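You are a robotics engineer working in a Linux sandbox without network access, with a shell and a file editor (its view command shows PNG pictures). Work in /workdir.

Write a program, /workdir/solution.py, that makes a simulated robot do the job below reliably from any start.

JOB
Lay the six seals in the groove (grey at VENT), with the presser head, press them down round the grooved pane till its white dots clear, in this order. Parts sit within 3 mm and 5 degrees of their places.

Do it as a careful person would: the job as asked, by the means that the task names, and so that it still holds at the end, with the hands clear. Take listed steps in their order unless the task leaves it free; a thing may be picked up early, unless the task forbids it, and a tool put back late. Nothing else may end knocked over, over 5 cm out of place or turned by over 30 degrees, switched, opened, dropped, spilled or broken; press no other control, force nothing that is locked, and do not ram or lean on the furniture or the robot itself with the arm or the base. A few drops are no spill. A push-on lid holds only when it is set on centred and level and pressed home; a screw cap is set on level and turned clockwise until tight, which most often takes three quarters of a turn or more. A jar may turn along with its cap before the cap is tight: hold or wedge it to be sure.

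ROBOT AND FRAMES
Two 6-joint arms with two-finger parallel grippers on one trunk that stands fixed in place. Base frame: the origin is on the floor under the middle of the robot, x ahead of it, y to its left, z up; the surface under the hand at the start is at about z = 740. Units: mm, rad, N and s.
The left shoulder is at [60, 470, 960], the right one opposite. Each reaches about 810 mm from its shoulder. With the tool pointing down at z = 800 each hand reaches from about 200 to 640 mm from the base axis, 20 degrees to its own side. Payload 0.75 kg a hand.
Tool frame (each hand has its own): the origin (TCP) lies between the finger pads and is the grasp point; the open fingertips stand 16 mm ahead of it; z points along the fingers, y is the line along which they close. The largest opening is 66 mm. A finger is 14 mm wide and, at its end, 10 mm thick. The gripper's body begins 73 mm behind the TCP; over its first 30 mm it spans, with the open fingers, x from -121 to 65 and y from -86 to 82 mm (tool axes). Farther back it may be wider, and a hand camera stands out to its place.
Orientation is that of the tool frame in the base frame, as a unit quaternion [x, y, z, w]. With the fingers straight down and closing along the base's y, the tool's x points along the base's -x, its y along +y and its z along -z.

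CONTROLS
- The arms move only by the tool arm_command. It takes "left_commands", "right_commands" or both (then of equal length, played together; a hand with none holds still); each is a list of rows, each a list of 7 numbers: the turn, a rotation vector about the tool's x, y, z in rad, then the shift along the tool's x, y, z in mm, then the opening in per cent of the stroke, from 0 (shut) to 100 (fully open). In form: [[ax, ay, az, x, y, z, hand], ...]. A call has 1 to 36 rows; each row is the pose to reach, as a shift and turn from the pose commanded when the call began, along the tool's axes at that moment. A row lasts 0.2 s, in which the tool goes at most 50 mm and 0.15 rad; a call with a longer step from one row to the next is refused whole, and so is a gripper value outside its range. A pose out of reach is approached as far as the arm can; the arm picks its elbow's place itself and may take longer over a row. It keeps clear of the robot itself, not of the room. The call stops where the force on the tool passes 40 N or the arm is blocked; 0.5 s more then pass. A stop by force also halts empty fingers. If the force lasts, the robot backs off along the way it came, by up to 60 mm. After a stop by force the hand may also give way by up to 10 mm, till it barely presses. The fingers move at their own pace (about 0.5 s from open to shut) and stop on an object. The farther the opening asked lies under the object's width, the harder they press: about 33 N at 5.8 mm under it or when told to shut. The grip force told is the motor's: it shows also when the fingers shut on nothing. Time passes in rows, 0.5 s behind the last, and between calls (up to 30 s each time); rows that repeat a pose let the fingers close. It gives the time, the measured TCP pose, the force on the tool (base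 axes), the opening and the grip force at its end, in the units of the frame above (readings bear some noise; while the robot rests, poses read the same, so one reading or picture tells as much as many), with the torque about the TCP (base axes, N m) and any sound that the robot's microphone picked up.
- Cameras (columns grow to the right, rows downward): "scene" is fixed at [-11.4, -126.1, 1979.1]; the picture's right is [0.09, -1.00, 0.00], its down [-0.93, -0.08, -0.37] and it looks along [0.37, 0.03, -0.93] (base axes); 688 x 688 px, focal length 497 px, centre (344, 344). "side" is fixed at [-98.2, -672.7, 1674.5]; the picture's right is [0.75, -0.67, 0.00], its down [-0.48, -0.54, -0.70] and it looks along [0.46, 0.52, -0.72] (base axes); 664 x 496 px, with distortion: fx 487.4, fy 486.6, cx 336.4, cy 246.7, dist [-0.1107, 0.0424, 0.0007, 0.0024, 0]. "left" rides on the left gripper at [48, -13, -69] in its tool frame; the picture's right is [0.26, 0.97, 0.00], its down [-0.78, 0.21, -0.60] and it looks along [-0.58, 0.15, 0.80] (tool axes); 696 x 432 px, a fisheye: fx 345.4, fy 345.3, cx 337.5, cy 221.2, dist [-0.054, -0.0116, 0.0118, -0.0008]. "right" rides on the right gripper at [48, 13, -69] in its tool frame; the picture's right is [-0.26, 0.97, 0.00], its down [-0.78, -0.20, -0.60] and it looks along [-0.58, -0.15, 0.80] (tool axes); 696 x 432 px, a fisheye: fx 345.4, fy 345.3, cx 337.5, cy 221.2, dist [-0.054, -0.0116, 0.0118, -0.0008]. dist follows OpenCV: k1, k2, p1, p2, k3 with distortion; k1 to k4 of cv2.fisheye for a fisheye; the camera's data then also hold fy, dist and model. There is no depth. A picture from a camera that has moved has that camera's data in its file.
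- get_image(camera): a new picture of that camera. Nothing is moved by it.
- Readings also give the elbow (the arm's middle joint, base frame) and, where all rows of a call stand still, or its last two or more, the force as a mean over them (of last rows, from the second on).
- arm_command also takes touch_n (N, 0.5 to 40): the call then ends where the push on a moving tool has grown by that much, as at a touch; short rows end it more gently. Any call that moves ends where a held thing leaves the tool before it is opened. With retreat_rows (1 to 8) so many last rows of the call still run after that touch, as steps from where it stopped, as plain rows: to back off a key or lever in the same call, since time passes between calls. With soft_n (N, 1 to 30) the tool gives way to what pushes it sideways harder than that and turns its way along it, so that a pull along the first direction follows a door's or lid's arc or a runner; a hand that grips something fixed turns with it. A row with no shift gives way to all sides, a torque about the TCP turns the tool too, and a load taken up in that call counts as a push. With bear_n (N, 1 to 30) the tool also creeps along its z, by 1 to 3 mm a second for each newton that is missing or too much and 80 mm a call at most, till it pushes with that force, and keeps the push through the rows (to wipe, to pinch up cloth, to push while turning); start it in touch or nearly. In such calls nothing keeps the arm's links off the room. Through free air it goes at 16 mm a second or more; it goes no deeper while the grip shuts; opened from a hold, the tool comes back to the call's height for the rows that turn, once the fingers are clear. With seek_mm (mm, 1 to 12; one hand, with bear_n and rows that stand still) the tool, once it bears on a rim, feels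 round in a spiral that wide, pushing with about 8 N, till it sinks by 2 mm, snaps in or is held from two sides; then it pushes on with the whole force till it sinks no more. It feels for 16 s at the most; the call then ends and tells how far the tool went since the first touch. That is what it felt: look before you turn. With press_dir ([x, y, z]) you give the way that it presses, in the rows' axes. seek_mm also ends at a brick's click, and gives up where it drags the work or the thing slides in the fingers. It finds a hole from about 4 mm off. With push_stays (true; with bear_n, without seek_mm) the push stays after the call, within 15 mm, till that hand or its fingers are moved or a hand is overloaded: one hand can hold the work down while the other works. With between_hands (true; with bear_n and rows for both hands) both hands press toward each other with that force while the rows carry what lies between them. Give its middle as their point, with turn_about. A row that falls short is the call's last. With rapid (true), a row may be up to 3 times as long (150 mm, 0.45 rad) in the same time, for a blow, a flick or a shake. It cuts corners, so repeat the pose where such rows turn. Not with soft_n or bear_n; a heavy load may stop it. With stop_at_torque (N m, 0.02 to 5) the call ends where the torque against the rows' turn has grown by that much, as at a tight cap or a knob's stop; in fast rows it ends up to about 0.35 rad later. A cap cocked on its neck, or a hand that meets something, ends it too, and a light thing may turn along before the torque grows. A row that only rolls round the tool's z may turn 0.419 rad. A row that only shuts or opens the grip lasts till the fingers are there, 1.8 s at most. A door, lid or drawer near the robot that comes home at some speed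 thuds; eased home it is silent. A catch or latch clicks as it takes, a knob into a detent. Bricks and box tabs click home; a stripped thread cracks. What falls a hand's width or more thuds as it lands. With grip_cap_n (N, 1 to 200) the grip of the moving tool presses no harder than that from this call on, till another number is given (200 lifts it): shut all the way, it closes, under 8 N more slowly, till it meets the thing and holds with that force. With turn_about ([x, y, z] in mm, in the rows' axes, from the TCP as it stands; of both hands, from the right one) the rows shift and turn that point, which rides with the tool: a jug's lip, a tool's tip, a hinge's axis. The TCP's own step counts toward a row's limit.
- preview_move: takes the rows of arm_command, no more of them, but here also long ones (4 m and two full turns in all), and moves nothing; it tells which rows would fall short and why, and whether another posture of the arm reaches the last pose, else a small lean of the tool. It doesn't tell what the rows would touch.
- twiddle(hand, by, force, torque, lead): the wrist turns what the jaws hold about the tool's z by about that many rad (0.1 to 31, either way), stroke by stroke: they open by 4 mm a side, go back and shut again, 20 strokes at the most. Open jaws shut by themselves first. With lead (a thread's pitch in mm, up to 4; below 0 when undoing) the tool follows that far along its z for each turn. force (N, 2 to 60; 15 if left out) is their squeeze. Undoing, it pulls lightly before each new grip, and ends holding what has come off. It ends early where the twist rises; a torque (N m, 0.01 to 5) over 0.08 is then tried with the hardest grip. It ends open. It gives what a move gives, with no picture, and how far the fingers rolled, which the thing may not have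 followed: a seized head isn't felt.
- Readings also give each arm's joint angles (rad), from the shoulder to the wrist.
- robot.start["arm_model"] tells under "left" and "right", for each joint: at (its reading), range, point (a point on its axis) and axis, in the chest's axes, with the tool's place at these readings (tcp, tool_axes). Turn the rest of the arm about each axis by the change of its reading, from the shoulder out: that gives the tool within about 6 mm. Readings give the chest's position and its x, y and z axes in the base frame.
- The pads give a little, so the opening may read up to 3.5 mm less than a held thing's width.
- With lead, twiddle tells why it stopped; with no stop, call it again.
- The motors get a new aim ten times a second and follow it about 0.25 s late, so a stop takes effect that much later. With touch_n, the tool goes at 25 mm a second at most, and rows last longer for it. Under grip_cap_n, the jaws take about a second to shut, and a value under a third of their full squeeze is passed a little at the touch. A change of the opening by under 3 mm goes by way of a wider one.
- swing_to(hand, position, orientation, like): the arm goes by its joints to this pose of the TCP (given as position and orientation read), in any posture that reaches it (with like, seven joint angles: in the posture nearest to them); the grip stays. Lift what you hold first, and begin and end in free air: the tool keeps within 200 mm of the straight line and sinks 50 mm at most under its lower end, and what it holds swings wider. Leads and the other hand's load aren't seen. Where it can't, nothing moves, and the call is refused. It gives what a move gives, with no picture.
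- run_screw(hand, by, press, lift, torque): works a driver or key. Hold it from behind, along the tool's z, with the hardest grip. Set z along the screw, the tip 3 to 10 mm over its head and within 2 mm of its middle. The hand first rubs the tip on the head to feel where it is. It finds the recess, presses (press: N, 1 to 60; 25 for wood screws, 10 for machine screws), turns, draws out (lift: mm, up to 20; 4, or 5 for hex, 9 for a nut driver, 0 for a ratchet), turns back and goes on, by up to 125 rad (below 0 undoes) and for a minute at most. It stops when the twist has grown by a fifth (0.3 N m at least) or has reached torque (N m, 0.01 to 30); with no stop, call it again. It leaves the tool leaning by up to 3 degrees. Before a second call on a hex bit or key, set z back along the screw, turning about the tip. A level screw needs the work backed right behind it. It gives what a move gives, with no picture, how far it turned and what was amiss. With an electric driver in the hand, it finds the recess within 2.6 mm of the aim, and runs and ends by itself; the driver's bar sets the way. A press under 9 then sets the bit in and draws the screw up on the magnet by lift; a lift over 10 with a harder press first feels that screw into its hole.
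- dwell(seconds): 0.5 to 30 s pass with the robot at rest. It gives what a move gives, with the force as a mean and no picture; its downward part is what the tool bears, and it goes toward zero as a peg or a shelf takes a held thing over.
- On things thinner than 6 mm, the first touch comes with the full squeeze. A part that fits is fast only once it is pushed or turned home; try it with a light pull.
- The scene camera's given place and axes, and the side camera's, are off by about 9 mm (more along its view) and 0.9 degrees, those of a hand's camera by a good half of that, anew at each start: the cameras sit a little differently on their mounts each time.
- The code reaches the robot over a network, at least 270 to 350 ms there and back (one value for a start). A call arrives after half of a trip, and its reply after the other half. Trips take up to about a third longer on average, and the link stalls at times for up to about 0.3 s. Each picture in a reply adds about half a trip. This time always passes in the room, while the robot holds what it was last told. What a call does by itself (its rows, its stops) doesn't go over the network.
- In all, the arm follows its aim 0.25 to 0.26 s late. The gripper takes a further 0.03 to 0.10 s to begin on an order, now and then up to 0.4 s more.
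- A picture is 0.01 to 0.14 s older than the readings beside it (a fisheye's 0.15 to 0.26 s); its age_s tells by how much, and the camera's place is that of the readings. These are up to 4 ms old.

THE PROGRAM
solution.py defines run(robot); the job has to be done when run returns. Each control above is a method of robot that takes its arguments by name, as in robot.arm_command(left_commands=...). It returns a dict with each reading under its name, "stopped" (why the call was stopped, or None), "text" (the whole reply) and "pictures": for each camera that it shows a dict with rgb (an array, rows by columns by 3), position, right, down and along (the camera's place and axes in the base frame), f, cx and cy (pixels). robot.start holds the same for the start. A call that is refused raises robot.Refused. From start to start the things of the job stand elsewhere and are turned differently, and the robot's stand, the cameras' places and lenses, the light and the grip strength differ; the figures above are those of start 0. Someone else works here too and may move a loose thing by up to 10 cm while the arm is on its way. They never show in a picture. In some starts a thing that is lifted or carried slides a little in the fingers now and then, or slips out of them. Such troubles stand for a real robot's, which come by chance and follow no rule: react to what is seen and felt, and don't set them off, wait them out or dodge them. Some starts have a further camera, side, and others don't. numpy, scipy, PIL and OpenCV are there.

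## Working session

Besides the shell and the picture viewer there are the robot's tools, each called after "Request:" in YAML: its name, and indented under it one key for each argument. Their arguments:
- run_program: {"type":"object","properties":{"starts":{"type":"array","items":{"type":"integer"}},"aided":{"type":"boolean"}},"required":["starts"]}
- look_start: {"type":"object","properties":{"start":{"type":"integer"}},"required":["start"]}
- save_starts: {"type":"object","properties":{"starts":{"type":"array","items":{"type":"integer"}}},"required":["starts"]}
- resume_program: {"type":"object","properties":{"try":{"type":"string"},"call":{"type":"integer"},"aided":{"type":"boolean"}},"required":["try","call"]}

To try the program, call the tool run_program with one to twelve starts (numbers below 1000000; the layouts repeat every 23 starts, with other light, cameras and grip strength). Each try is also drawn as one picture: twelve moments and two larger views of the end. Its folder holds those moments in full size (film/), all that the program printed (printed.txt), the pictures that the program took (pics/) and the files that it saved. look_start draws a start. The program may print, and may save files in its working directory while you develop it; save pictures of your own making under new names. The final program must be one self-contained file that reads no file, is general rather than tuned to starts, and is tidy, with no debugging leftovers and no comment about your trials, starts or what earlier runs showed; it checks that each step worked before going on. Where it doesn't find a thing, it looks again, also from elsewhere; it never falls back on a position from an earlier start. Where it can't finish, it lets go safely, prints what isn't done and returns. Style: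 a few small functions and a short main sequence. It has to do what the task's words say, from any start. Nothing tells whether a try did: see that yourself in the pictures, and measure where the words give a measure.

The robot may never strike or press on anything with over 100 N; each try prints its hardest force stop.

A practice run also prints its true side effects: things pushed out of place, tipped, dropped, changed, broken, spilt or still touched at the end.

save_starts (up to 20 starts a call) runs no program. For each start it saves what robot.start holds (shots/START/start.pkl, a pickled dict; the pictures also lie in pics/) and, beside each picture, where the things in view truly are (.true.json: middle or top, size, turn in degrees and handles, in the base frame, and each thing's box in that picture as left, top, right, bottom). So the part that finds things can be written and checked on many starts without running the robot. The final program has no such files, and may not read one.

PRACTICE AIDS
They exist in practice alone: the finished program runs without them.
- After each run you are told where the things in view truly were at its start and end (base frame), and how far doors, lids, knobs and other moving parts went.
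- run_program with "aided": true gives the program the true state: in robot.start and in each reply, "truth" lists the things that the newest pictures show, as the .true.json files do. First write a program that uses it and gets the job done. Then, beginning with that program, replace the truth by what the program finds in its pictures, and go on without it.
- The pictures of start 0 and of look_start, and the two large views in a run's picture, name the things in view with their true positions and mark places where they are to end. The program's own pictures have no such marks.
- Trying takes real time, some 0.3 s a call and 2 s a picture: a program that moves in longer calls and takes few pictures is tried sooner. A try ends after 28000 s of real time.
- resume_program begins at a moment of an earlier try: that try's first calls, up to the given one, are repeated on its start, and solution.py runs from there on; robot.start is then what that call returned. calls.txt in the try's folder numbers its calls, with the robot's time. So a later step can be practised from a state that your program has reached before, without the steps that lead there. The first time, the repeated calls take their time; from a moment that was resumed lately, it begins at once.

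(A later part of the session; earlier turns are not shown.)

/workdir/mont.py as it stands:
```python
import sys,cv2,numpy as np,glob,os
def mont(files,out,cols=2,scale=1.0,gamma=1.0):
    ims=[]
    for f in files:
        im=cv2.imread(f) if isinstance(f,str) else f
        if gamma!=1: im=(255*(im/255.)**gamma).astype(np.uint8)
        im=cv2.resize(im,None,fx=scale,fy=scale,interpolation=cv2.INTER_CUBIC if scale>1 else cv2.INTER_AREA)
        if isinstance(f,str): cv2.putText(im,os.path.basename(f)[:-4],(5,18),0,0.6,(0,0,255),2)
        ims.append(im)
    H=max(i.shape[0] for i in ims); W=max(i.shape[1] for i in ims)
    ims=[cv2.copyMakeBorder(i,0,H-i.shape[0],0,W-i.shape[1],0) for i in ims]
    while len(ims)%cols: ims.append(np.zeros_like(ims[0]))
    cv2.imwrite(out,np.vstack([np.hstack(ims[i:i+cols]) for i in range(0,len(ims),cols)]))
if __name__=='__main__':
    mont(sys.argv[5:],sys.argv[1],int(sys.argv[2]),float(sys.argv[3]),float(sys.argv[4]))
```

```bash
cd /workdir && cat src/d_arm.py src/f_bench.py
```

```text
# ---------------------------------------------------------------- arms

class Arm:
    """One arm: its kinematics, the errors of its readings, and moves that allow for friction."""

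    JOINTS = [0, 1, 3, 4, 5, 6]

    def __init__(self, robot, side):
        self.robot, self.side = robot, side
        model, chest = robot.start["arm_model"][side], np.array(robot.start["chest position"])
        self.at, self.range = (np.array(model[key])[self.JOINTS] for key in ("at", "range"))
        self.points = np.array(model["point"])[self.JOINTS] + chest
        self.axes = unit(np.array(model["axis"])[self.JOINTS])
        self.home = pose(model["tcp"] + chest, Rotation.from_matrix(np.transpose(model["tool_axes"])).as_rotvec())
        self.shoulder = self.points[1]
        self.lens = View(robot.start["pictures"][side])
        self.told_mount = inv(self.home) @ self.lens.camera
        self.mount = self.told_mount          # of the camera, from the fingers
        self.errors = np.zeros(12)            # of the six joints' zeros and of the hand's seat
        self.lag = np.array([[-4, -25, -7, -12, -10, -7], [4, 11, 10, 12, 1, 7]]) / 1000
        self.opening = STROKE
        self.read(robot.start)
        self.aim = self.forward(self.joints)

    def links(self, q):
        frames = [np.eye(4)]
        for point, axis, angle in zip(self.points, self.axes, q - self.at):
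            turn = pose(turn=axis * angle)
            turn[:3, 3] = point - turn[:3, :3] @ point
            frames.append(frames[-1] @ turn)
        return frames

    def forward(self, q):
        return self.links(q)[-1] @ self.home

    def jacobian(self, q, point):
        frames = np.array(self.links(q)[:6])
        axes = np.einsum("nij,nj->ni", frames[:, :3, :3], self.axes)
        pivots = np.einsum("nij,nj->ni", frames[:, :3, :3], self.points) + frames[:, :3, 3]
        return np.vstack([np.cross(axes, point - pivots).T, axes.T])

    def refine(self, q, T):
        for _ in range(3):
            now = self.forward(q)
            q = q + np.linalg.solve(self.jacobian(q, now[:3, 3]), difference(T, now))
        return q

    def inverse(self, T):
        """Joint angles, elbow up, that bring the read tool pose near T, or None."""
        upper, fore = self.points[2] - self.shoulder, self.points[4] - self.points[2]
        a, b = np.linalg.norm(upper), np.linalg.norm(fore)
        reach = apply(T @ inv(self.home), self.points[4]) - self.shoulder
        c = np.linalg.norm(reach)
        if not abs(a - b) + 1 < c < a + b:
            return None
        side = self.axes[1]
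        q = self.at.copy()
        q[0] += angle_about(self.axes[0], upper + fore, reach)
        q[1] += angle_about(side, upper, UP) + np.arccos(reach[2] / c) - np.arccos((a * a + c * c - b * b) / (2 * a * c))
        q[2] += np.arccos((c * c - a * a - b * b) / (2 * a * b)) - angle_about(side, upper, fore)
        rest = self.links(q)[3][:3, :3].T @ T[:3, :3]
        q[3] += angle_about(self.axes[3], self.home[:3, 2], rest[:, 2])
        q[4] += np.arccos(unit(fore) @ rest[:, 2]) - np.arccos(unit(fore) @ self.home[:3, 2])
        frame = self.links(q)[5][:3, :3]
        q[5] += angle_about(self.axes[5], self.home[:3, 0], frame.T @ T[:3, 0])
        q[5] = (q[5] + np.pi) % (2 * np.pi) - np.pi
        return q

    def hand(self, q=None, errors=None):
        """Where the fingers truly are at these readings."""
        errors = self.errors if errors is None else errors
        return self.forward((self.joints if q is None else q) + errors[:6]) @ pose(errors[6:9], errors[9:])

    def joints_for(self, hand, exact=False):
        tool = hand @ inv(pose(self.errors[6:9], self.errors[9:]))
        q = self.inverse(tool)
        if q is None:
            return None
        return (self.refine(q, tool) if exact else q) - self.errors[:6]

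    def strain(self, hand):
        """0 for an easy pose, growing toward the joints' ends, infinite beyond them."""
        q = self.joints_for(hand)
        if q is None:
            return np.inf
        room = min((q - self.range[:, 0]).min(), (self.range[:, 1] - q).min(), q[2] - 0.45, q[4] - 0.2, 1.5 - abs(q[3]))
        return np.inf if room < 0.025 else max(0.0, 1 - room / 0.2)

    def read(self, reply):
        q = np.array(reply[self.side + "_joint angles"])[self.JOINTS]
        tcp = self.forward(q)[:3, 3]
        self.joints = q + np.linalg.pinv(self.jacobian(q, tcp)[:3]) @ (reply[self.side + "_position"] - tcp)
        self.gap = reply[self.side + "_gripper_width"]
        self.force = np.array(reply[self.side + "_wrist_force"])

    def play(self, tools, **options):
        """Sends tool poses as rows."""
        for first in range(0, len(tools), 22):
            steps = [inv(self.aim) @ T for T in tools[first:first + 22]]
            rows = [[*map(float, turn_of(T)), *map(float, T[:3, 3]), 100 * self.opening / STROKE] for T in steps]
            reply = self.robot.arm_command(**{self.side + "_commands": rows}, **options)
            self.read(reply)
            self.aim = self.aim @ steps[-1]
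            if reply["stopped"]:
                self.aim = self.forward(self.joints)
                raise Trouble(reply["stopped"])

    def route(self, start, goal, bow, steps):
        """Tool poses on the way between joint angles: at an even climb, and drawn in toward the shoulder by bow."""
        tools = np.array([self.forward(start + u * (goal - start)) for u in steps])
        tools[:, 2, 3] = (1 - steps) * self.forward(start)[2, 3] + steps * self.forward(goal)[2, 3]
        tools[:, :2, 3] += bow * np.sin(np.pi * steps)[:, None] * unit(self.shoulder[:2] - tools[:, :2, 3])
        return tools

    def drive(self, goal, pace=40.0, bow=0.0, learn=True):
        """Goes to joint angles, leading each joint by what its friction holds back."""
        start, aimed = self.joints, self.refine(self.joints, self.aim)
        way = goal - start
        lead = np.where(np.abs(way) < 0.0007, aimed - start, np.where(way > 0, self.lag[1], self.lag[0]))
        path = self.route(start + lead, goal + lead, bow, np.linspace(0, 1, 9))
        steps = np.array([difference(b, a).reshape(2, 3) for a, b in zip(path, path[1:])])
        count = int(8 * (np.linalg.norm(steps, axis=2) / [pace, 0.13]).max()) + 1
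        speeds = np.ones(count) if count < 3 else np.r_[0.3, 0.7, np.ones(count - 2), 0.6, 0.3, 0.1]
        self.play(self.route(start + lead, goal + lead, bow, np.cumsum(speeds) / speeds.sum()))
        if learn:
            moved = (self.joints - start) * np.sign(way) > 0.002
            rows = (way > 0).astype(int)[moved]
            self.lag[rows, moved] += 0.5 * np.clip(goal - self.joints, -0.01, 0.01)[moved]

    def solve(self, hand):
        q = self.joints_for(hand, exact=True)
        if q is None or (q < self.range[:, 0]).any() or (q > self.range[:, 1]).any():
            raise Trouble(f"a pose is beyond the {self.side} arm's reach")
        return q

    def move(self, hand, pace=40.0, learn=True):
        self.drive(self.solve(hand), pace, learn=learn)

    def nudge(self, target, body, learn=True):
        """A short move of a held body to target that spares the stickiest joints."""
        now = self.hand() @ body
        weight = 1 / np.array([0.15, 0.15, 0.3, 0.5 * DEG, 0.5 * DEG, 0.12 * DEG])
        slope = self.jacobian(self.joints + self.errors[:6], now[:3, 3]) * weight[:, None]
        spare = np.diag(1 / np.array([0.02, 0.05, 0.05, 0.004, 0.03, 0.02]) ** 2)
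        way = np.linalg.solve(slope.T @ slope + spare, slope.T @ (weight * difference(target, now)))
        self.drive(self.joints + way, 6.0, learn=learn)

    def fingers(self, opening):
        self.opening = opening
        self.play([self.aim] * 3)

    def sees(self, point):
        """Whether a point in the hand's frame lies below the picture's upper edge."""
        return self.lens.project([point], self.lens.camera @ inv(self.mount))[0, 1] > 14

    def picture(self):
        view = View(self.robot.get_image(camera=self.side)["pictures"][self.side])
        self.joints = self.refine(self.joints, view.camera @ inv(self.told_mount))
        return view

    def look(self, view=None):
        """A picture from the hand, placed where the camera is thought to be, with the fingers masked."""
        view = view or self.picture()
        view.camera = self.hand() @ self.mount
        view.hide(finger_pieces(self.gap), self.hand())
        return view
# ---------------------------------------------------------------- the bench

def downward(heading, lean):
    """A hand that points down, its camera at the back, its fingers leaning forward to the heading."""
    return flat(0, 0, 0, heading) @ pose(turn=(0, np.pi - lean, 0))


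def fit_pane(view, guess, shift, turn, reaches=(5, 3, 2, 1.5, 1)):
    pane, share, count = fit(view, guess, lambda eye: PANE_OUTLINE, [shift] * 3 + [turn] * 3, reaches, inv(guess) @ view.camera)
    note("pane", share, count, difference(pane, guess), view=view, items=[(pane, pane_outline)])
    if share < 0.4 or count < 30:
        raise Trouble("the hand's camera can't make out the groove")
    return pane


class Bench:
    """The two arms and what is known of the pane and the things round it."""

    def __init__(self, robot):
        self.robot, self.arms = robot, [Arm(robot, side) for side in ("left", "right")]
        self.cameras = [name for name in ("scene", "side") if name in robot.start["pictures"]]
        self.things, self.laid = [], {}
        self.pane = spot_pane(View(robot.start["pictures"]["scene"]))[0]
        self.ground = np.full(GRID.shape[:2], TABLE)

    def heights(self, without=None):
        """How high things stand on the table, as a map."""
        heights = self.ground.copy()
        for thing in [*self.things, *self.laid.values()]:
            if thing is without:
                continue
            if thing.kind == "presser":
                parts = [(thing.pose[:3, 3], DISC_RADIUS, DISC_TOP), (thing.pose[:3, 3], KNOB_RADIUS, KNOB_TOP)]
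            else:
                parts = [(middle_line(thing), 6, SEAL_HEIGHT)]
            for line, radius, top in parts:
                under = distance_map(line) < radius + 3
                heights[under] = np.maximum(heights[under], line[..., 2].max() + top)
        return heights

    def find_pane(self):
        for arm in self.arms:
            self.park(arm)
        for name in 2 * self.cameras:
            view = View(self.robot.get_image(camera=name)["pictures"][name])
            pane, score = spot_pane(view)
            if score > 0.6:
                self.pane = pane @ flat(0, 0, 0, np.pi * (vent_sign(view, pane) < 0))
                self.map_table(view)
                self.arms.sort(key=lambda arm: np.linalg.norm(arm.shoulder - pane[:3, 3]))
                return
        raise Trouble("the pane is not in sight")

    def map_table(self, view):
        """Maps what stands fixed: the pane, the hoses of its holder, and large things such as the leaflet."""
        table, covered = spot_table(view, self.pane)
        local = (GRID - self.pane[:2, 3]) @ self.pane[:2, :2]
        hoses = (local[..., 0] > 110) & (local[..., 0] < 215) & (np.abs(local[..., 1]) < 70)
        covered = morph(covered, cv2.MORPH_DILATE, 25) > 0
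        depth = CELL * cv2.distanceTransform(covered.astype(np.uint8), cv2.DIST_L2, 5)
        self.ground = TABLE + np.minimum(3 * depth, 280) + 20 * hoses
        self.ground[beyond_pane(self.pane, GRID) < 1.5] = PANE_TOP
        reach = np.min([np.linalg.norm(GRID - arm.shoulder[:2], axis=2) for arm in self.arms], axis=0)
        self.allowed = (morph(table & ~covered, cv2.MORPH_ERODE, 20) > 0) & ~hoses & (reach < 790)

    def fixed_view(self, name):
        """A picture from a fixed camera, shifted so that the pane lies where the hands found it."""
        view = View(self.robot.get_image(camera=name)["pictures"][name])
        view.camera[:2, 3] += self.pane[:2, 3] - spot_pane(view, self.pane)[0][:2, 3]
        return view

    def spot(self, view, allowed=True):
        allowed = allowed & self.allowed
        return spot_seals(view, self.pane, allowed, self.laid.values()) + spot_presser(view, allowed)

    def travel(self, arm, hand, load=None):
        """Goes to a pose by a way that clears what stands on the table."""
        goal, heights = arm.solve(hand), self.heights(load and load[0])
        points = hand_points(arm.opening)
        if load:
            points = np.vstack([points, apply(load[1], pieces_of(load[0].kind).reshape(-1, 3)[::7])])

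        def room(bow):
            tools = arm.route(arm.joints + arm.errors[:6], goal + arm.errors[:6], bow, np.linspace(0.04, 0.96, 24))
            return min(20, *(clearance(heights, apply(tool, points)) for tool in tools)) - bow / 40

        arm.drive(goal, bow=max((0, 60, 120, 180), key=room))

    def park(self, arm):
        """Folds an arm and turns it away from the pane, out of the way and out of the cameras' sight."""
        toward = self.pane[:2, 3] - arm.shoulder[:2]
        bearing = np.arctan2(toward[1], toward[0]) + np.sign(arm.shoulder[1]) * 115 * DEG
        rest = flat(*arm.shoulder[:2], arm.shoulder[2] + 30, bearing) @ pose((290, 0, 0)) @ downward(0, 0)
        if np.linalg.norm(arm.hand()[:3, 3] - rest[:3, 3]) > 120:
            self.travel(arm, rest)

    def viewpoints(self, arm, points, count):
        """Easy hand poses, as unlike each other as can be, from which the camera sees one of the points."""
        heights, body, found = self.heights(), hand_points(STROKE), []
        for point, far, heading, lean in itertools.product(points, (190, 260, 330), np.arange(12) * 30, (0, 15, 30, 45)):
            hand = pose(point) @ downward(heading * DEG, lean * DEG) @ pose((0.34 * far - 48, 0, 69 - 0.94 * far))
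            if arm.strain(hand) < 0.4 and clearance(heights, apply(hand, body)) > 55:
                found.append((lean + far / 4, hand))
        found = [hand for _, hand in sorted(found, key=lambda entry: entry[0])[:120]]
        joints = np.array([arm.joints_for(hand) * [2, 2, 2, 2, 2, 0.7] for hand in found])
        chosen = [int(np.abs(joints[:, 5]).argmin())] if found else []
        while len(chosen) < min(count, len(found)):
            chosen.append(int(np.linalg.norm(joints[:, None] - joints[chosen], axis=2).min(1).argmax()))
        return [found[k] for k in sorted(chosen, key=lambda k: joints[k, 5])]

    def calibrate(self):
        """Finds each camera's seat from the fingers in its pictures, and the arms' errors from the pane."""
        sightings, prior = [], self.pane
        for arm in self.arms:
            seats, before = [], len(sightings)
            for hand in self.viewpoints(arm, apply(self.pane, [[0, y, 0] for y in (0, 60, -60, 120, -120)]), 5):
                self.travel(arm, hand)
                view = arm.picture()
                view.camera = arm.told_mount
                fingers, share, _ = fit(view, np.eye(4), finger_outline(arm.gap), [4] * 3 + [0.01] * 3, (14, 10, 7, 5, 3, 1.5, 1))
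                note("fingers", share, difference(fingers, np.eye(4)))
                if share > 0.6:
                    seats.append(difference(fingers, np.eye(4)))
                    arm.mount = inv(pose(*np.median(seats, axis=0).reshape(2, 3))) @ arm.told_mount
                view = arm.look(view)
                try:
                    pane = fit_pane(view, spot_pane(view, self.pane)[0], 15, 0.1, (12, 12, 8, 5, 3, 2, 1.5, 1))
                except Trouble:
                    continue
                sightings.append((arm, arm.joints, inv(pane) @ view.camera))
                self.solve_errors(sightings, prior)
            self.park(arm)
            if len(sightings) - before < 2:
                raise Trouble(f"the {arm.side} hand's camera can't make out the pane")
        self.map_table(self.fixed_view(self.cameras[0]))

    def solve_errors(self, sightings, prior):
        usual = np.r_[20, 20, 2 * DEG, 2 * [*np.array([1, 1, 1, 3, 1.5, 2]) * DEG, 1.5, 1.5, 1.5, *[0.4 * DEG] * 3]]

        def misses(x):
            x = x * usual
            self.pane = prior @ flat(x[0], x[1], 0, x[2])
            self.arms[0].errors, self.arms[1].errors = x[3:].reshape(2, 12)
            gaps = [difference(arm.hand(q) @ arm.mount, self.pane @ camera) for arm, q, camera in sightings]
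            return np.r_[x / usual, (gaps / np.repeat([1.0, 0.2 * DEG], 3)).ravel()]

        r = misses(least_squares(misses, np.zeros(len(usual)), loss="soft_l1", f_scale=2).x)
        note("solve", np.abs(r[27:]).reshape(-1, 6).max(1), self.pane[:2, 3], self.arms[0].errors[:6] / DEG, self.arms[1].errors[:6] / DEG)


def clearance(heights, points):
    return (points[:, 2] - heights[cells(points)]).min()
```

```bash
cd /workdir && cat src/g_plan.py src/h_skills.py exp/e6.py exp/dbg.py
```

```text
# ---------------------------------------------------------------- planning

@dataclass
class Plan:
    cost: float
    arm: Arm
    grip: np.ndarray        # the hand in the thing's frame
    gap: float              # the opening with which the fingers go round it
    target: np.ndarray


def seal_grip(kind, s, heading, lean):
    tips = station(kind, s) @ pose((0, 0, 7.5 + 3 * abs(np.sin(lean)))) @ downward(heading, lean)
    return tips @ pose((0, 0, -FINGERTIP))


def grips(arm, kind, exact):
    """Ways to hold a thing, with their costs. For exact work the camera must see a seal's near end."""
    found = []
    if kind == "presser":
        for heading, lean in itertools.product(np.arange(0, 360, 15) * DEG, np.arange(0, 46, 9) * DEG):
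            tips = pose((0, 0, DISC_TOP + 2 + 12 * np.sin(lean))) @ downward(heading, lean)
            found.append((1.5 * lean, tips @ pose((0, 0, -FINGERTIP))))
        return sorted(found, key=lambda entry: entry[0])
    half = HALF_LENGTH[kind]
    for s, heading, lean in itertools.product(np.arange(6 - half, half - 5, 4), (0, np.pi), np.array([0, 12, 24, 35, -12, -24]) * DEG):
        grip = seal_grip(kind, s, heading, lean)
        near_end = apply(inv(grip) @ station(kind, -half * np.cos(heading)), SEAL_HEIGHT * UP)
        if not exact or (abs(s) < 42 and arm.sees(near_end)):
            found.append((abs(s) / 25 + abs(lean) * (1.5 if lean > 0 else 2.5), grip))
    return sorted(found, key=lambda entry: entry[0])


def effort(arm, hand, heights, kind):
    """The cost of having the open hand at a pose, and the widest opening that has room there."""
    for extra, cost in ((28, 0), (18, 0.3), (8, 1.5)):
        gap = extra + (2 * KNOB_RADIUS if kind == "presser" else 12)
        if clearance(heights, apply(hand, hand_points(gap))) > 1:
            return cost + 2 * arm.strain(hand) ** 2, gap - 4 * (extra > 8)
    return np.inf, 0


def usable(arm, kind, places, choices, heights, most):
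    """The cheapest of the grips that work at one of the places: (cost, grip, gap, place)."""
    found = []
    for cost, grip in choices:
        if len(found) >= most and cost >= found[most - 1][0]:
            break
        (extra, gap), place = min(((effort(arm, place @ grip, heights, kind), place) for place in places),
                                  key=lambda entry: entry[0][0])
        if extra < np.inf:
            found = sorted(found + [(cost + extra, grip, gap, place)], key=lambda entry: entry[0])
    return found[:most]


def plan_move(arm, thing, holds, heights):
    """The best way to take a thing, among holds that are known to work at their targets; or None."""
    found = usable(arm, thing.kind, [thing.pose], [entry[:2] for entry in holds], heights, 1)
    if not found:
        return None
    cost, grip, gap, _ = found[0]
    return Plan(cost, arm, grip, gap, next(entry[3] for entry in holds if entry[1] is grip))


def free_places(bench, thing, heights):
    """Places on the bare table for a thing, those in easiest reach of both arms first."""
    room = CELL * cv2.distanceTransform((bench.allowed & (heights <= TABLE)).astype(np.uint8), cv2.DIST_L2, 5)
    spots = GRID[::7, ::7][room[::7, ::7] > 25]
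    reach = np.max([np.linalg.norm(spots - arm.shoulder[:2], axis=1) for arm in bench.arms], axis=0)
    if np.linalg.norm(thing.pose[:3, 3] - bench.arms[0].shoulder) < 560:
        reach = np.linalg.norm(spots - thing.pose[:2, 3], axis=1)
    for spot, yaw in itertools.product(spots[np.argsort(reach)[:120]], np.arange(0, 360, 30) * DEG):
        place = Thing(thing.kind, flat(*spot, TABLE, yaw))
        if thing.kind == "presser":
            if room[cells(spot)] > DISC_RADIUS + 22:
                yield place
        elif room[cells(middle_line(place))].min() > 24:
            yield place


def choose(bench, thing, arm, targets, exact):
    """Plans the next move that brings a thing toward one of the targets, where arm is to set it down."""
    heights = bench.heights(thing)
    holds = usable(arm, thing.kind, targets, grips(arm, thing.kind, exact), heights, 60)
    direct = plan_move(arm, thing, holds, heights)
    if direct and direct.cost < 4.5:
        return direct
    options = [direct] if direct else []
    for first in bench.arms:
        takes = usable(first, thing.kind, [thing.pose], grips(first, thing.kind, False), heights, 10)
        tries = 0
        for place in free_places(bench, thing, heights) if takes else ():
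            there = usable(first, thing.kind, [place.pose], [entry[:2] for entry in takes], heights, 1)
            onward = there and plan_move(arm, place, holds[:24], heights)
            if onward:
                cost, grip, _, _ = there[0]
                gap = next(entry[2] for entry in takes if entry[1] is grip)
                options.append(Plan(3 + 0.5 * cost + onward.cost, first, grip, gap, place.pose))
                tries += 1
                if tries == 12:
                    break
    return min(options, key=lambda plan: plan.cost, default=None)


def slot_targets(bench, index):
    kind, slot = SLOTS[index]
    return [bench.pane @ slot @ flat(0, 0, 0, yaw) for yaw in ((0,) if kind == "corner" else (0, np.pi))]
# ---------------------------------------------------------------- measuring with a hand's camera

def best_fit(view, kind, starts, doubt, reaches, pivot=np.eye(4)):
    """The fit, from several starts, that matches the most of a thing's outline."""
    fits = [fit(view, start, outline_of(kind), doubt, reaches, pivot) for start in starts]
    return max(fits, key=lambda entry: entry[1] * entry[2])


def mask_others(bench, view, thing):
    for other in [*bench.things, *bench.laid.values()]:
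        if other is not thing:
            view.hide(pieces_of(other.kind), other.pose)


def measure(bench, view, thing, wide):
    """Fits a loose thing's pose near where it is thought to be."""
    if thing.pose[2, 3] < TABLE + 12:
        view.hide(PANE_SLAB, bench.pane)
    if thing.kind == "presser":
        starts, doubt = [thing.pose], [8, 8, 2, 0.01, 0.01, 1e-4]
    else:
        starts, doubt = [thing.pose @ station(thing.kind, s) for s in ((0, -5, 5) if wide else (0,))], [6, 6, 1.5, 0.01, 0.01, 0.1]
    found, share, count = best_fit(view, thing.kind, starts, doubt, (7, 5, 3, 2, 1.5) if wide else (4, 3, 2, 1))
    note("measure", thing.kind, share, count, difference(found, thing.pose), apply(found, [0, 16.5 * (thing.kind == "corner"), 0]), true(thing.kind, found), view=view, items=[(found, outline_of(thing.kind))])
    if share < 0.5 or count < 18:
        raise Trouble(f"the {thing.kind} is not where it was")
    thing.pose = found


def inspect(bench, plan, thing):
    """Looks at a thing from above its grip, and finds it anew."""
    arm, hand = plan.arm, thing.pose @ plan.grip
    heights, body = bench.heights(), hand_points(STROKE)
    stands = [raised(hand @ pose((x, 0, -back)), up) for x, back, up in ((30, 100, 0), (30, 70, 20), (10, 100, 0), (30, 30, 60), (0, 20, 60))]
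    arm.opening = STROKE
    bench.travel(arm, min(stands, key=lambda T: max(arm.strain(T), 0.5) + 9 * (clearance(heights, apply(T, body)) < 20)))
    view = arm.look()
    near = np.linalg.norm(GRID - thing.pose[:2, 3], axis=2) < 190
    seen = [other for other in bench.spot(view, near) if other.kind == thing.kind]
    note("spot", [(t.kind, t.pose[:3, 3].round(), round(getattr(t, "score", 0))) for t in seen])
    seen = min(seen, key=lambda other: np.linalg.norm(centre(other) - centre(thing)), default=None)
    if seen is None or np.linalg.norm(centre(seen) - centre(thing)) > 40:
        raise Trouble(f"the {thing.kind} is not where it was")
    if thing.kind == "presser":
        seen.pose[:3, :3] = thing.pose[:3, :3]
    thing.pose = seen.pose
    measure(bench, view, thing, True)


def centre(thing):
    return thing.pose[:3, 3] if thing.kind == "presser" else middle_line(thing).mean(0)


def measure_held(arm, view, thing, held, search):
    """Fits the pose, in the hand, of the thing between the fingers."""
    hand, pivot = arm.hand(), inv(held) @ pose((0, 0, FINGERTIP - 4))
    starts = [hand @ held]
    if search and thing.kind != "presser":
        starts += [hand @ held @ station(thing.kind, s) for s in (-8, -4, 4, 8)]
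        starts += [hand @ held @ pivot @ pose((0, 0, z), (0, tilt, 0)) @ inv(pivot) for z, tilt in ((3, 0), (0, 0.07), (0, -0.07))]
    found, share, count = best_fit(view, thing.kind, starts, [3, 0.7, 2, 0.012, 0.05, 0.03], (3, 2, 1, 0.7), pivot)
    d = difference(inv(hand) @ found @ pivot, held @ pivot)
    note("held", share, count, d[:3], d[3:] / DEG, view=view, items=[(found, outline_of(thing.kind))])
    if share < 0.45 or count < 12:
        raise Trouble(f"the {thing.kind} is not as it was in the fingers")
    return inv(hand) @ found


# ---------------------------------------------------------------- taking and setting down

def settle(arm, hand, within=1.0):
    for _ in range(3):
        arm.move(hand, 8)
        if np.abs(difference(arm.hand(), hand)[:3]).max() < within:
            return


def way_out(bench, thing):
    """The shortest shift that brings a seal out from under the pane's edge."""
    line = middle_line(thing)
    shifts = (far * way for far in range(0, 140, 4) for way in circle(24))
    return next(shift for shift in shifts if beyond_pane(bench.pane, line + shift).min() > 14)


def take(bench, plan, thing):
    """Grips a thing and lifts it. Gives its pose in the hand."""
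    arm = plan.arm
    arm.opening = STROKE
    bench.travel(arm, raised(thing.pose @ plan.grip, 45 if thing.kind == "presser" else 32))
    measure(bench, arm.look(), thing, False)
    hand = thing.pose @ plan.grip
    arm.opening = plan.gap
    settle(arm, raised(hand, 26), 1.5)
    arm.move(hand, 8)
    if np.abs(difference(arm.hand(), hand)[:3]).max() > 1.2:
        settle(arm, hand)
    arm.fingers(0)
    width = 2 * KNOB_RADIUS if thing.kind == "presser" else 12
    note("gripped", arm.gap, difference(arm.hand(), hand)[:3])
    if not width - 4.5 < arm.gap < width + 3:
        raise Trouble(f"the fingers missed the {thing.kind}")
    miss = inv(arm.hand()) @ hand
    held = pose((miss[0, 3], 0, miss[2, 3]), (0, turn_of(miss)[1], 0)) @ inv(plan.grip)
    if thing.kind != "presser" and thing.pose[2, 3] < TABLE + 12:
        shift = way_out(bench, thing)
        if shift.any():
            arm.move(pose(shift + 1.5 * UP) @ arm.hand(), 10)
    arm.move(raised(arm.hand(), TABLE + CARRY - thing.pose[2, 3]), 20)
    return held


def release(arm, gap):
    arm.fingers(gap)
    arm.move(raised(arm.hand(), 50), 15, learn=False)


def set_down(bench, plan, thing, held):
    """Stands a held thing on the table."""
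    arm = plan.arm
    bench.travel(arm, raised(plan.target, CARRY) @ inv(held), (thing, held))
    held = measure_held(arm, arm.look(), thing, held, True)
    arm.move(raised(plan.target, 8) @ inv(held), 20)
    arm.move(raised(plan.target, -2) @ inv(held), 3, learn=False)
    thing.pose = plan.target
    release(arm, arm.gap + 14)


# ---------------------------------------------------------------- laying a seal

def sight(bench, arm, seal, held, pane, search=False):
    """One picture gives both the seal's pose in the hand and the pane's pose."""
    view = arm.look()
    for index, other in bench.laid.items():
        view.hide(pieces_of(other.kind), pane @ SLOTS[index][1])
    held = measure_held(arm, view, seal, held, search)
    view.hide(pieces_of(seal.kind), arm.hand() @ held)
    return held, fit_pane(view, pane, 2, 0.01)


def offsets(kind, seal, place):
    """How far points along a seal lie from their places: along, across and above."""
    frames = STATIONS[kind][::6]
    return (inv(place @ frames) @ seal @ frames)[:, :3, 3]


def lay(bench, plan, seal, held):
    arm, slot = plan.arm, inv(bench.pane) @ plan.target
    bench.travel(arm, raised(plan.target, TABLE + CARRY - plan.target[2, 3]) @ inv(held), (seal, held))
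    held, pane = sight(bench, arm, seal, held, bench.pane, True)
    arm.move(raised(pane @ slot, 19) @ inv(held), 10)
    for height, within in ((19, 1.2), (7, 0.6)):
        for attempt in range(6):
            held, pane = sight(bench, arm, seal, held, pane)
            off = offsets(seal.kind, arm.hand() @ held, raised(pane @ slot, height))
            note("OFF", height, off[[0, len(off) // 2, -1]].round(1).tolist(), true(seal.kind, arm.hand() @ held))
            if (np.abs(off).max(0) < [1.5 * within, within, 2]).all():
                break
            arm.nudge(raised(pane @ slot, height), held)
        if height == 19:
            arm.nudge(raised(pane @ slot, 7), held)
    for height in (2, -2):
        arm.nudge(raised(pane @ slot, height), held, learn=False)
        held, pane = sight(bench, arm, seal, held, pane)
        off = offsets(seal.kind, arm.hand() @ held, pane @ slot)
        note("OFF down", height, off[[0, len(off) // 2, -1]].round(1).tolist(), true(seal.kind, arm.hand() @ held))
    seal.pose = plan.target
    release(arm, 24)
    arm.fingers(STROKE)
    view = arm.look()
    found, share, count = fit(view, pane @ slot, outline_of(seal.kind), [2, 2, 2, 0.02, 0.02, 0.03], (3, 2, 1, 0.7))
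    for index, other in bench.laid.items():
        view.hide(pieces_of(other.kind), pane @ SLOTS[index][1])
    view.hide(pieces_of(seal.kind), found)
    pane = fit_pane(view, pane, 2, 0.01)
    off = offsets(seal.kind, found, pane @ slot)
    note("OFF after", share, count, off[[0, len(off) // 2, -1]].round(1).tolist(), true(seal.kind, found), view=view, items=[(found, outline_of(seal.kind))])


def bring(bench, thing, arm, targets, exact):
    """Makes the next move of a thing toward the targets. Gives the plan, and the grip if it ends in arm's hand."""
    plan, looked = choose(bench, thing, arm, targets, exact), None
    while plan and plan.arm is not looked:
        looked = plan.arm
        for other in bench.arms:
            if other is not looked:
                bench.park(other)
        inspect(bench, plan, thing)
        plan = choose(bench, thing, arm, targets, exact)
    if not plan:
        raise Trouble(f"no way was found to take the {thing.kind}")
    note("PLAN", thing.kind, plan.arm.side, plan.cost, plan.grip[:3, 3].round(), "lean", np.arcsin(-plan.grip[2, 0]) / DEG, plan.gap, plan.target[:3, 3].round())
    held = take(bench, plan, thing)
    if any(plan.target is target for target in targets):
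        return plan, held
    set_down(bench, plan, thing, held)
    return plan, None
def run(robot):
    bench=Bench(robot)
    bench.find_pane()
    bench.calibrate()
    bench.things=bench.spot(bench.fixed_view('scene'))
    note([(t.kind,t.pose[:3,3].round()) for t in bench.things])
    arm=bench.arms[0]
    for i,(kind,slot) in enumerate(SLOTS):
        tg=slot_targets(bench,i)
        loose=[t for t in bench.things if t.kind==kind]
        seal=min(loose,key=lambda t:getattr(choose(bench,t,arm,tg,True),'cost',99))
        note('=== SLOT',i)
        for _ in range(3):
            plan,held=bring(bench,seal,arm,tg,True)
            if held is not None: break
        lay(bench,plan,seal,held)
        bench.things.remove(seal); bench.laid[i]=seal
    bench.park(arm)
import pickle, time, traceback
np.set_printoptions(precision=2, suppress=True, linewidth=220)
_OUT=[None]; _N=[0]; _LAST={}; _VIEWS=[]
def note(*a, view=None, items=()):
    if _OUT[0] is None: _OUT[0]=open('out.txt','w')
    tag=''
    if view is not None:
        _N[0]+=1; tag='[v%d]'%_N[0]
        _VIEWS.append(dict(n=_N[0],tag=a[0],call=_LAST.get('pic'),camera=view.camera.copy(),hidden=np.packbits(view.hidden),truth=_LAST.get('truth'),
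              items=[(T.copy(),ol(inv(T)@view.camera[:,3])[0]) for T,ol in items]))
    print('#%d t%.0f'%(_LAST.get('call',0),_LAST.get('t',0)),tag,*[('%.2f'%x if isinstance(x,(float,np.floating)) else x) for x in a],file=_OUT[0],flush=True)
def true(kind,near):
    tr=[t for t in _LAST.get('truth') or [] if t['name'].startswith(kind)]
    if not tr: return ''
    t=min(tr,key=lambda t:np.linalg.norm(np.array(t['centre'][:2])-near[:2,3]))
    return 'TRUE %s yaw %s tilt %s z %s'%(t['centre'],t['yaw'],t['tilt'],t['foot_top_z'])
class Spy:
    def __init__(s,r): s._r=r; s.start=r.start; s.Refused=r.Refused
    def __getattr__(s,name):
        f=getattr(s._r,name)
        def g(**kw):
            r=f(**kw); _LAST['call']=_LAST.get('call',0)+1
            if 't' in r: _LAST['t']=r['t']
            if r.get('truth'): _LAST['truth']=r['truth']
            if name=='get_image': _LAST['pic']=(_LAST['call'],kw['camera'])
            if r.get('stopped'): note('STOP',r['stopped'])
            if 'sound' in r.get('text','') or 'heard' in r.get('text',''): note('SOUND',[l for l in r['text'].split('\n') if 'sound' in l or 'heard' in l])
            return r
        return g
_drive=Arm.drive
def _spy_drive(self,goal,pace=40.0,bow=0.0,learn=True):
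    q0=self.joints
    _drive(self,goal,pace,bow,learn)
    d=difference(self.hand(),self.hand(goal))
    note('   drive',self.side[0],self.hand()[:3,3].round(0),'bow',bow,'err',d[:3].round(1),(d[3:]/DEG).round(1),'way',((goal-q0)*1000).round().astype(int),'dq',((self.joints-goal)*1000).round().astype(int),'lag',((self.refine(self.joints,self.aim)-self.joints)*1000).round().astype(int),'F',self.force.round().astype(int),'w',self.gap)
Arm.drive=_spy_drive
_run=run
def run(robot):
    try: _run(Spy(robot))
    except Exception:
        note(traceback.format_exc()); print(traceback.format_exc()[-600:])
    finally:
        pickle.dump(_VIEWS,open('views.pkl','wb'))
```

```bash
cd /workdir && cat src/e_search.py lib.py
```

```text
# ---------------------------------------------------------------- searching a picture

CELL = 3.0
GRID = np.stack(np.meshgrid(np.arange(60, 960, CELL), np.arange(-900, 960, CELL), indexing="ij"), -1)


def cells(points):
    index = np.round((np.asarray(points)[..., :2] - GRID[0, 0]) / CELL).astype(int)
    return np.clip(index[..., 0], 0, GRID.shape[0] - 1), np.clip(index[..., 1], 0, GRID.shape[1] - 1)


def morph(image, operation, width):
    disc = cv2.getStructuringElement(cv2.MORPH_ELLIPSE, (int(width / CELL) | 1,) * 2)
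    return cv2.morphologyEx(image.astype(np.float32), operation, disc)


def from_above(view, z):
    """The picture as a map of the level z."""
    return view.sample(view.project(np.dstack([GRID, np.full(GRID.shape[:2], z)])))


def beyond_pane(pane, points):
    """How far points lie outside the pane's edge."""
    local = np.abs((points[..., :2] - pane[:2, 3]) @ pane[:2, :2]) - (GROOVE_HALF - BEND)
    return np.linalg.norm(np.maximum(local, 0), axis=-1) - (BEND + PANE_RIM)


def middle_line(thing):
    return (thing.pose @ STATIONS[thing.kind])[:, :3, 3]


def distance_map(points):
    free = np.ones(GRID.shape[:2], np.uint8)
    free[cells(np.reshape(points, (-1, 3)))] = 0
    return CELL * np.minimum(cv2.distanceTransform(free, cv2.DIST_L2, 5), 999)


def ridges(shade, seen, full):
    """For twelve directions: how much darker a strip is than both its flanks, from 0 to 1."""
    shade, maps = np.log(shade + 10), []
    middle, around = morph(shade, cv2.MORPH_DILATE, 9), np.where(seen, shade, np.median(shade[seen]))
    for angle in np.arange(12) * np.pi / 12:
        step = np.array([-np.sin(angle), np.cos(angle)]) / CELL
        flanks = [np.maximum(*(np.roll(around, np.round(side * far * step).astype(int), (0, 1)) for far in (12, 19)))
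                  for side in (1, -1)]
        maps.append(np.clip((np.minimum(*flanks) - middle) / full, 0, 1) * seen)
    return np.array(maps, np.float32)


def match(maps, frames, places, yaws):
    """Scores a line through frames, for every yaw and place, on maps by direction."""
    scores = []
    for yaw in yaws:
        turned = flat(0, 0, 0, yaw) @ frames
        direction = np.round(np.arctan2(turned[:, 1, 0], turned[:, 0, 0]) * 12 / np.pi).astype(int) % 12
        scores.append(maps[(direction, *cells(places[:, None] + turned[:, :2, 3]))].mean(1))
    return np.array(scores)


def best_pose(scores, places, yaws, z):
    yaw, place = np.unravel_index(scores.argmax(), scores.shape)
    return flat(*places[place], z, yaws[yaw])


def spot_pane(view, guess=None):
    """Finds the groove's ring, anywhere or near a guess. Gives its pose and a score up to 1."""
    rgb, seen = from_above(view, PANE_TOP)
    maps = ridges(rgb[..., 2], seen, 0.2)
    if guess is None:
        places = GRID[50:210:3, ::3].reshape(-1, 2)
        yaws = np.arange(-90, 90, 6) * DEG
        guess = best_pose(match(maps, GROOVE[::4], places, yaws), places, yaws, PANE_TOP)
    places, yaws = GRID[np.linalg.norm(GRID - guess[:2, 3], axis=2) < 60], yaw_of(guess) + np.arange(-8, 9, 2) * DEG
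    scores = match(maps, GROOVE, places, yaws)
    return best_pose(scores, places, yaws, PANE_TOP), scores.max()


def vent_sign(view, pane):
    """Above zero where the bluish VENT label is at the pane's -x, below zero where it is opposite."""
    patch = np.stack([*np.meshgrid(np.arange(57, 70), np.arange(-16, 17)), np.zeros((33, 13))], -1)
    (near, seen), (far, also) = (view.sample(view.project(side * patch, pane)) for side in (-1, 1))
    return np.median((near - far) @ [0, -1, 1]) * (seen & also).mean()


def spot_seals(view, pane, allowed, laid):
    """Finds the loose seals where allowed, the clearest first. Parts under the pane count as unknown."""
    z = TABLE + 9
    rgb, seen = from_above(view, z)
    eye, red, shade = view.camera[:3, 3], rgb[..., 0], np.maximum(rgb @ [0, 1, -0.6], 0)
    if not (seen & allowed).any():
        return []
    on_pane = GRID + (eye[:2] - GRID) * (PANE_TOP - z) / (eye[2] - z)
    edge, bright, wood = beyond_pane(pane, GRID), *(np.percentile(c[seen & allowed], 60) for c in (red, shade))
    seen &= distance_map([middle_line(seal) for seal in laid])[cells(on_pane)] > 17
    unknown = ~seen | ((beyond_pane(pane, on_pane) < 3) & (edge > -30))
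    tint = np.log((red + 15) / (rgb[..., 1] + 15))
    plain = np.abs(tint - np.median(tint[seen & allowed]) + 0.07) < 0.2
    maps = ridges(np.minimum(shade, 0.85 * wood), seen, 0.25) * (allowed & plain)
    maps = np.where(unknown, np.maximum(2 * maps - 1, 0), 2 * maps - 1)
    places, yaws = GRID[allowed & ((maps.max(0) > 0.3) | (unknown & (np.abs(edge) < 30)))], np.arange(0, 360, 4) * DEG
    found = []
    while len(places) and len(found) < 8:
        scores = {}
        for kind in ("corner", "straight"):
            half = HALF_LENGTH[kind]
            past = np.array([station(kind, s) for s in (-half - 7, half + 7)])
            scores[kind] = (2 * half * match(maps, STATIONS[kind][1:-1:2], places, yaws)
                            - 15 * match(np.maximum(maps, 0), past, places, yaws))
        kind = max(scores, key=lambda kind: scores[kind].max())
        if scores[kind].max() < 35:
            break
        seal = Thing(kind, best_pose(scores[kind], places, yaws, TABLE))
        line = cells(middle_line(seal))
        shown = maps.max(0)[line] > 0.3
        seal.score = scores[kind].max(); seal.shade = np.median(red[line][shown]) / bright
        if kind == "straight" and np.median(red[line][shown]) > 0.38 * bright:
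            seal.kind = "vent"
        if (shown & (beyond_pane(pane, on_pane[line]) < -5)).mean() > 0.35:
            seal.pose[:3, 3] = *on_pane[cells(seal.pose[:3, 3])], PANE_TOP
        found.append(seal)
        maps[:, distance_map(np.c_[GRID[line], shown]) < 11] = -1
        places = places[np.maximum(*scores.values()).max(0) > 35]
    return found


def spot_presser(view, allowed):
    """Finds the blue knob: a list with the presser, or an empty one."""
    rgb, seen = from_above(view, TABLE + 38)
    blue = ((rgb[..., 2] > 1.25 * rgb[..., 0] + 10) & seen).astype(np.float32)
    score = (2 * cv2.GaussianBlur(blue, (0, 0), 3) - 2.5 * cv2.GaussianBlur(blue, (0, 0), 10)) * allowed
    best = np.unravel_index(score.argmax(), score.shape)
    return [Thing("presser", flat(*GRID[best], TABLE, 0))] if score[best] > 0.5 else []


def spot_table(view, pane):
    """Gives the table's area and the part of it that large, unknown things cover."""
    rgb, seen = from_above(view, TABLE)
    edge = beyond_pane(pane, GRID)
    red, green, blue = np.log((rgb + 1) / np.median(rgb[seen & (edge > 20) & (edge < 80)], axis=0)).transpose(2, 0, 1)
    glaring = (rgb[..., 1] > 245) & (rgb[..., 1] - rgb[..., 2] > 28)
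    bare = seen & (glaring | ((blue - green < 0.16) & (np.abs(red - green) < 0.15) & (green > -0.7)))
    _, parts = cv2.connectedComponents((morph(bare, cv2.MORPH_OPEN, 15) > 0).astype(np.uint8) | (edge < 20))
    table = np.zeros(GRID.shape[:2], np.uint8)
    cv2.fillConvexPoly(table, cv2.convexHull(cv2.findNonZero((parts == parts[cells(pane[:3, 3])]).astype(np.uint8))), 1)
    covered = morph(morph((table > 0) & ~bare & (edge > 20), cv2.MORPH_CLOSE, 15), cv2.MORPH_OPEN, 90)
    return table > 0, (covered > 0) & seen
import pickle,glob,sys,os
for _f in sorted(glob.glob('/workdir/src/[a-y]_*.py')): exec(compile(open(_f).read(),_f,'exec'))
np.set_printoptions(precision=2, suppress=True, linewidth=200)
from mont import mont
def oldpics(run):
    out=[]
    for e in pickle.load(open(run+'/log.pkl','rb')):
        if e['kind']=='pic':
            v=View(e['reply']['pictures'][e['cam']]); v.e=e; v.raw=e['reply']['pictures'][e['cam']]['rgb']; out.append(v)
    return out
def draw(v,items,s=2,gamma=0.7,hid=True):
    im=(255*(np.clip(v.raw,0,255)/255.)**gamma).astype(np.uint8)[:,:,::-1].copy()
    if hid: im[v.hidden>0]=im[v.hidden>0]//2+np.array([60,0,60],np.uint8)
    im=cv2.resize(im,None,fx=s,fy=s,interpolation=cv2.INTER_CUBIC)
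    for T,ol in items:
        P=ol(inv(T)@v.camera[:,3])[0]
        for p in v.project(P,T): cv2.circle(im,tuple(np.round(((p+.5)*s-.5)*16).astype(int).tolist()),20,(0,0,255),-1,cv2.LINE_AA,4)
    return im
def tool(r,side):
    T=np.eye(4);T[:3,:3]=Rotation.from_quat(r[side+'_orientation']).as_matrix();T[:3,3]=r[side+'_position'];return T
class Fake:
    def __init__(s,k): s.start=pickle.load(open('/workdir/shots/%d/start.pkl'%k,'rb'))
def truth(k): return json.load(open('/workdir/shots/%d/pics/000_scene.true.json'%k))['things']
import json,time
def note(*a,**k): pass
def runviews(run):
    out={}
    for e in pickle.load(open(run+'/views.pkl','rb')):
        out[e['n']]=e
    return out
def loadview(run,e):
    f='%s/pics/%03d_%s'%(run,*e['call']); p=json.load(open(f+'.json')); p['rgb']=cv2.imread(f+'.png')[:,:,::-1].copy()
    v=View(p); v.raw=p['rgb']; v.camera=e['camera']; v.hidden=np.unpackbits(e['hidden'])[:v.hidden.size].reshape(v.hidden.shape); v.e=e
    return v
def show(run,ns,cols=2,s=1.4,crop=None):
    E=runviews(run); ims=[]
    for n in ns:
        v=loadview(run,E[n]); im=draw(v,[(T,(lambda eye,P=P:[P])) for T,P in E[n]['items']],s)
        if crop: im=im[int(crop[0]*s):int(crop[1]*s),int(crop[2]*s):int(crop[3]*s)].copy()
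        cv2.putText(im,'%d %s'%(n,E[n]['tag']),(5,20),0,0.7,(0,0,255),2); ims.append(im)
    mont(ims,'v/a.png',cols)
```

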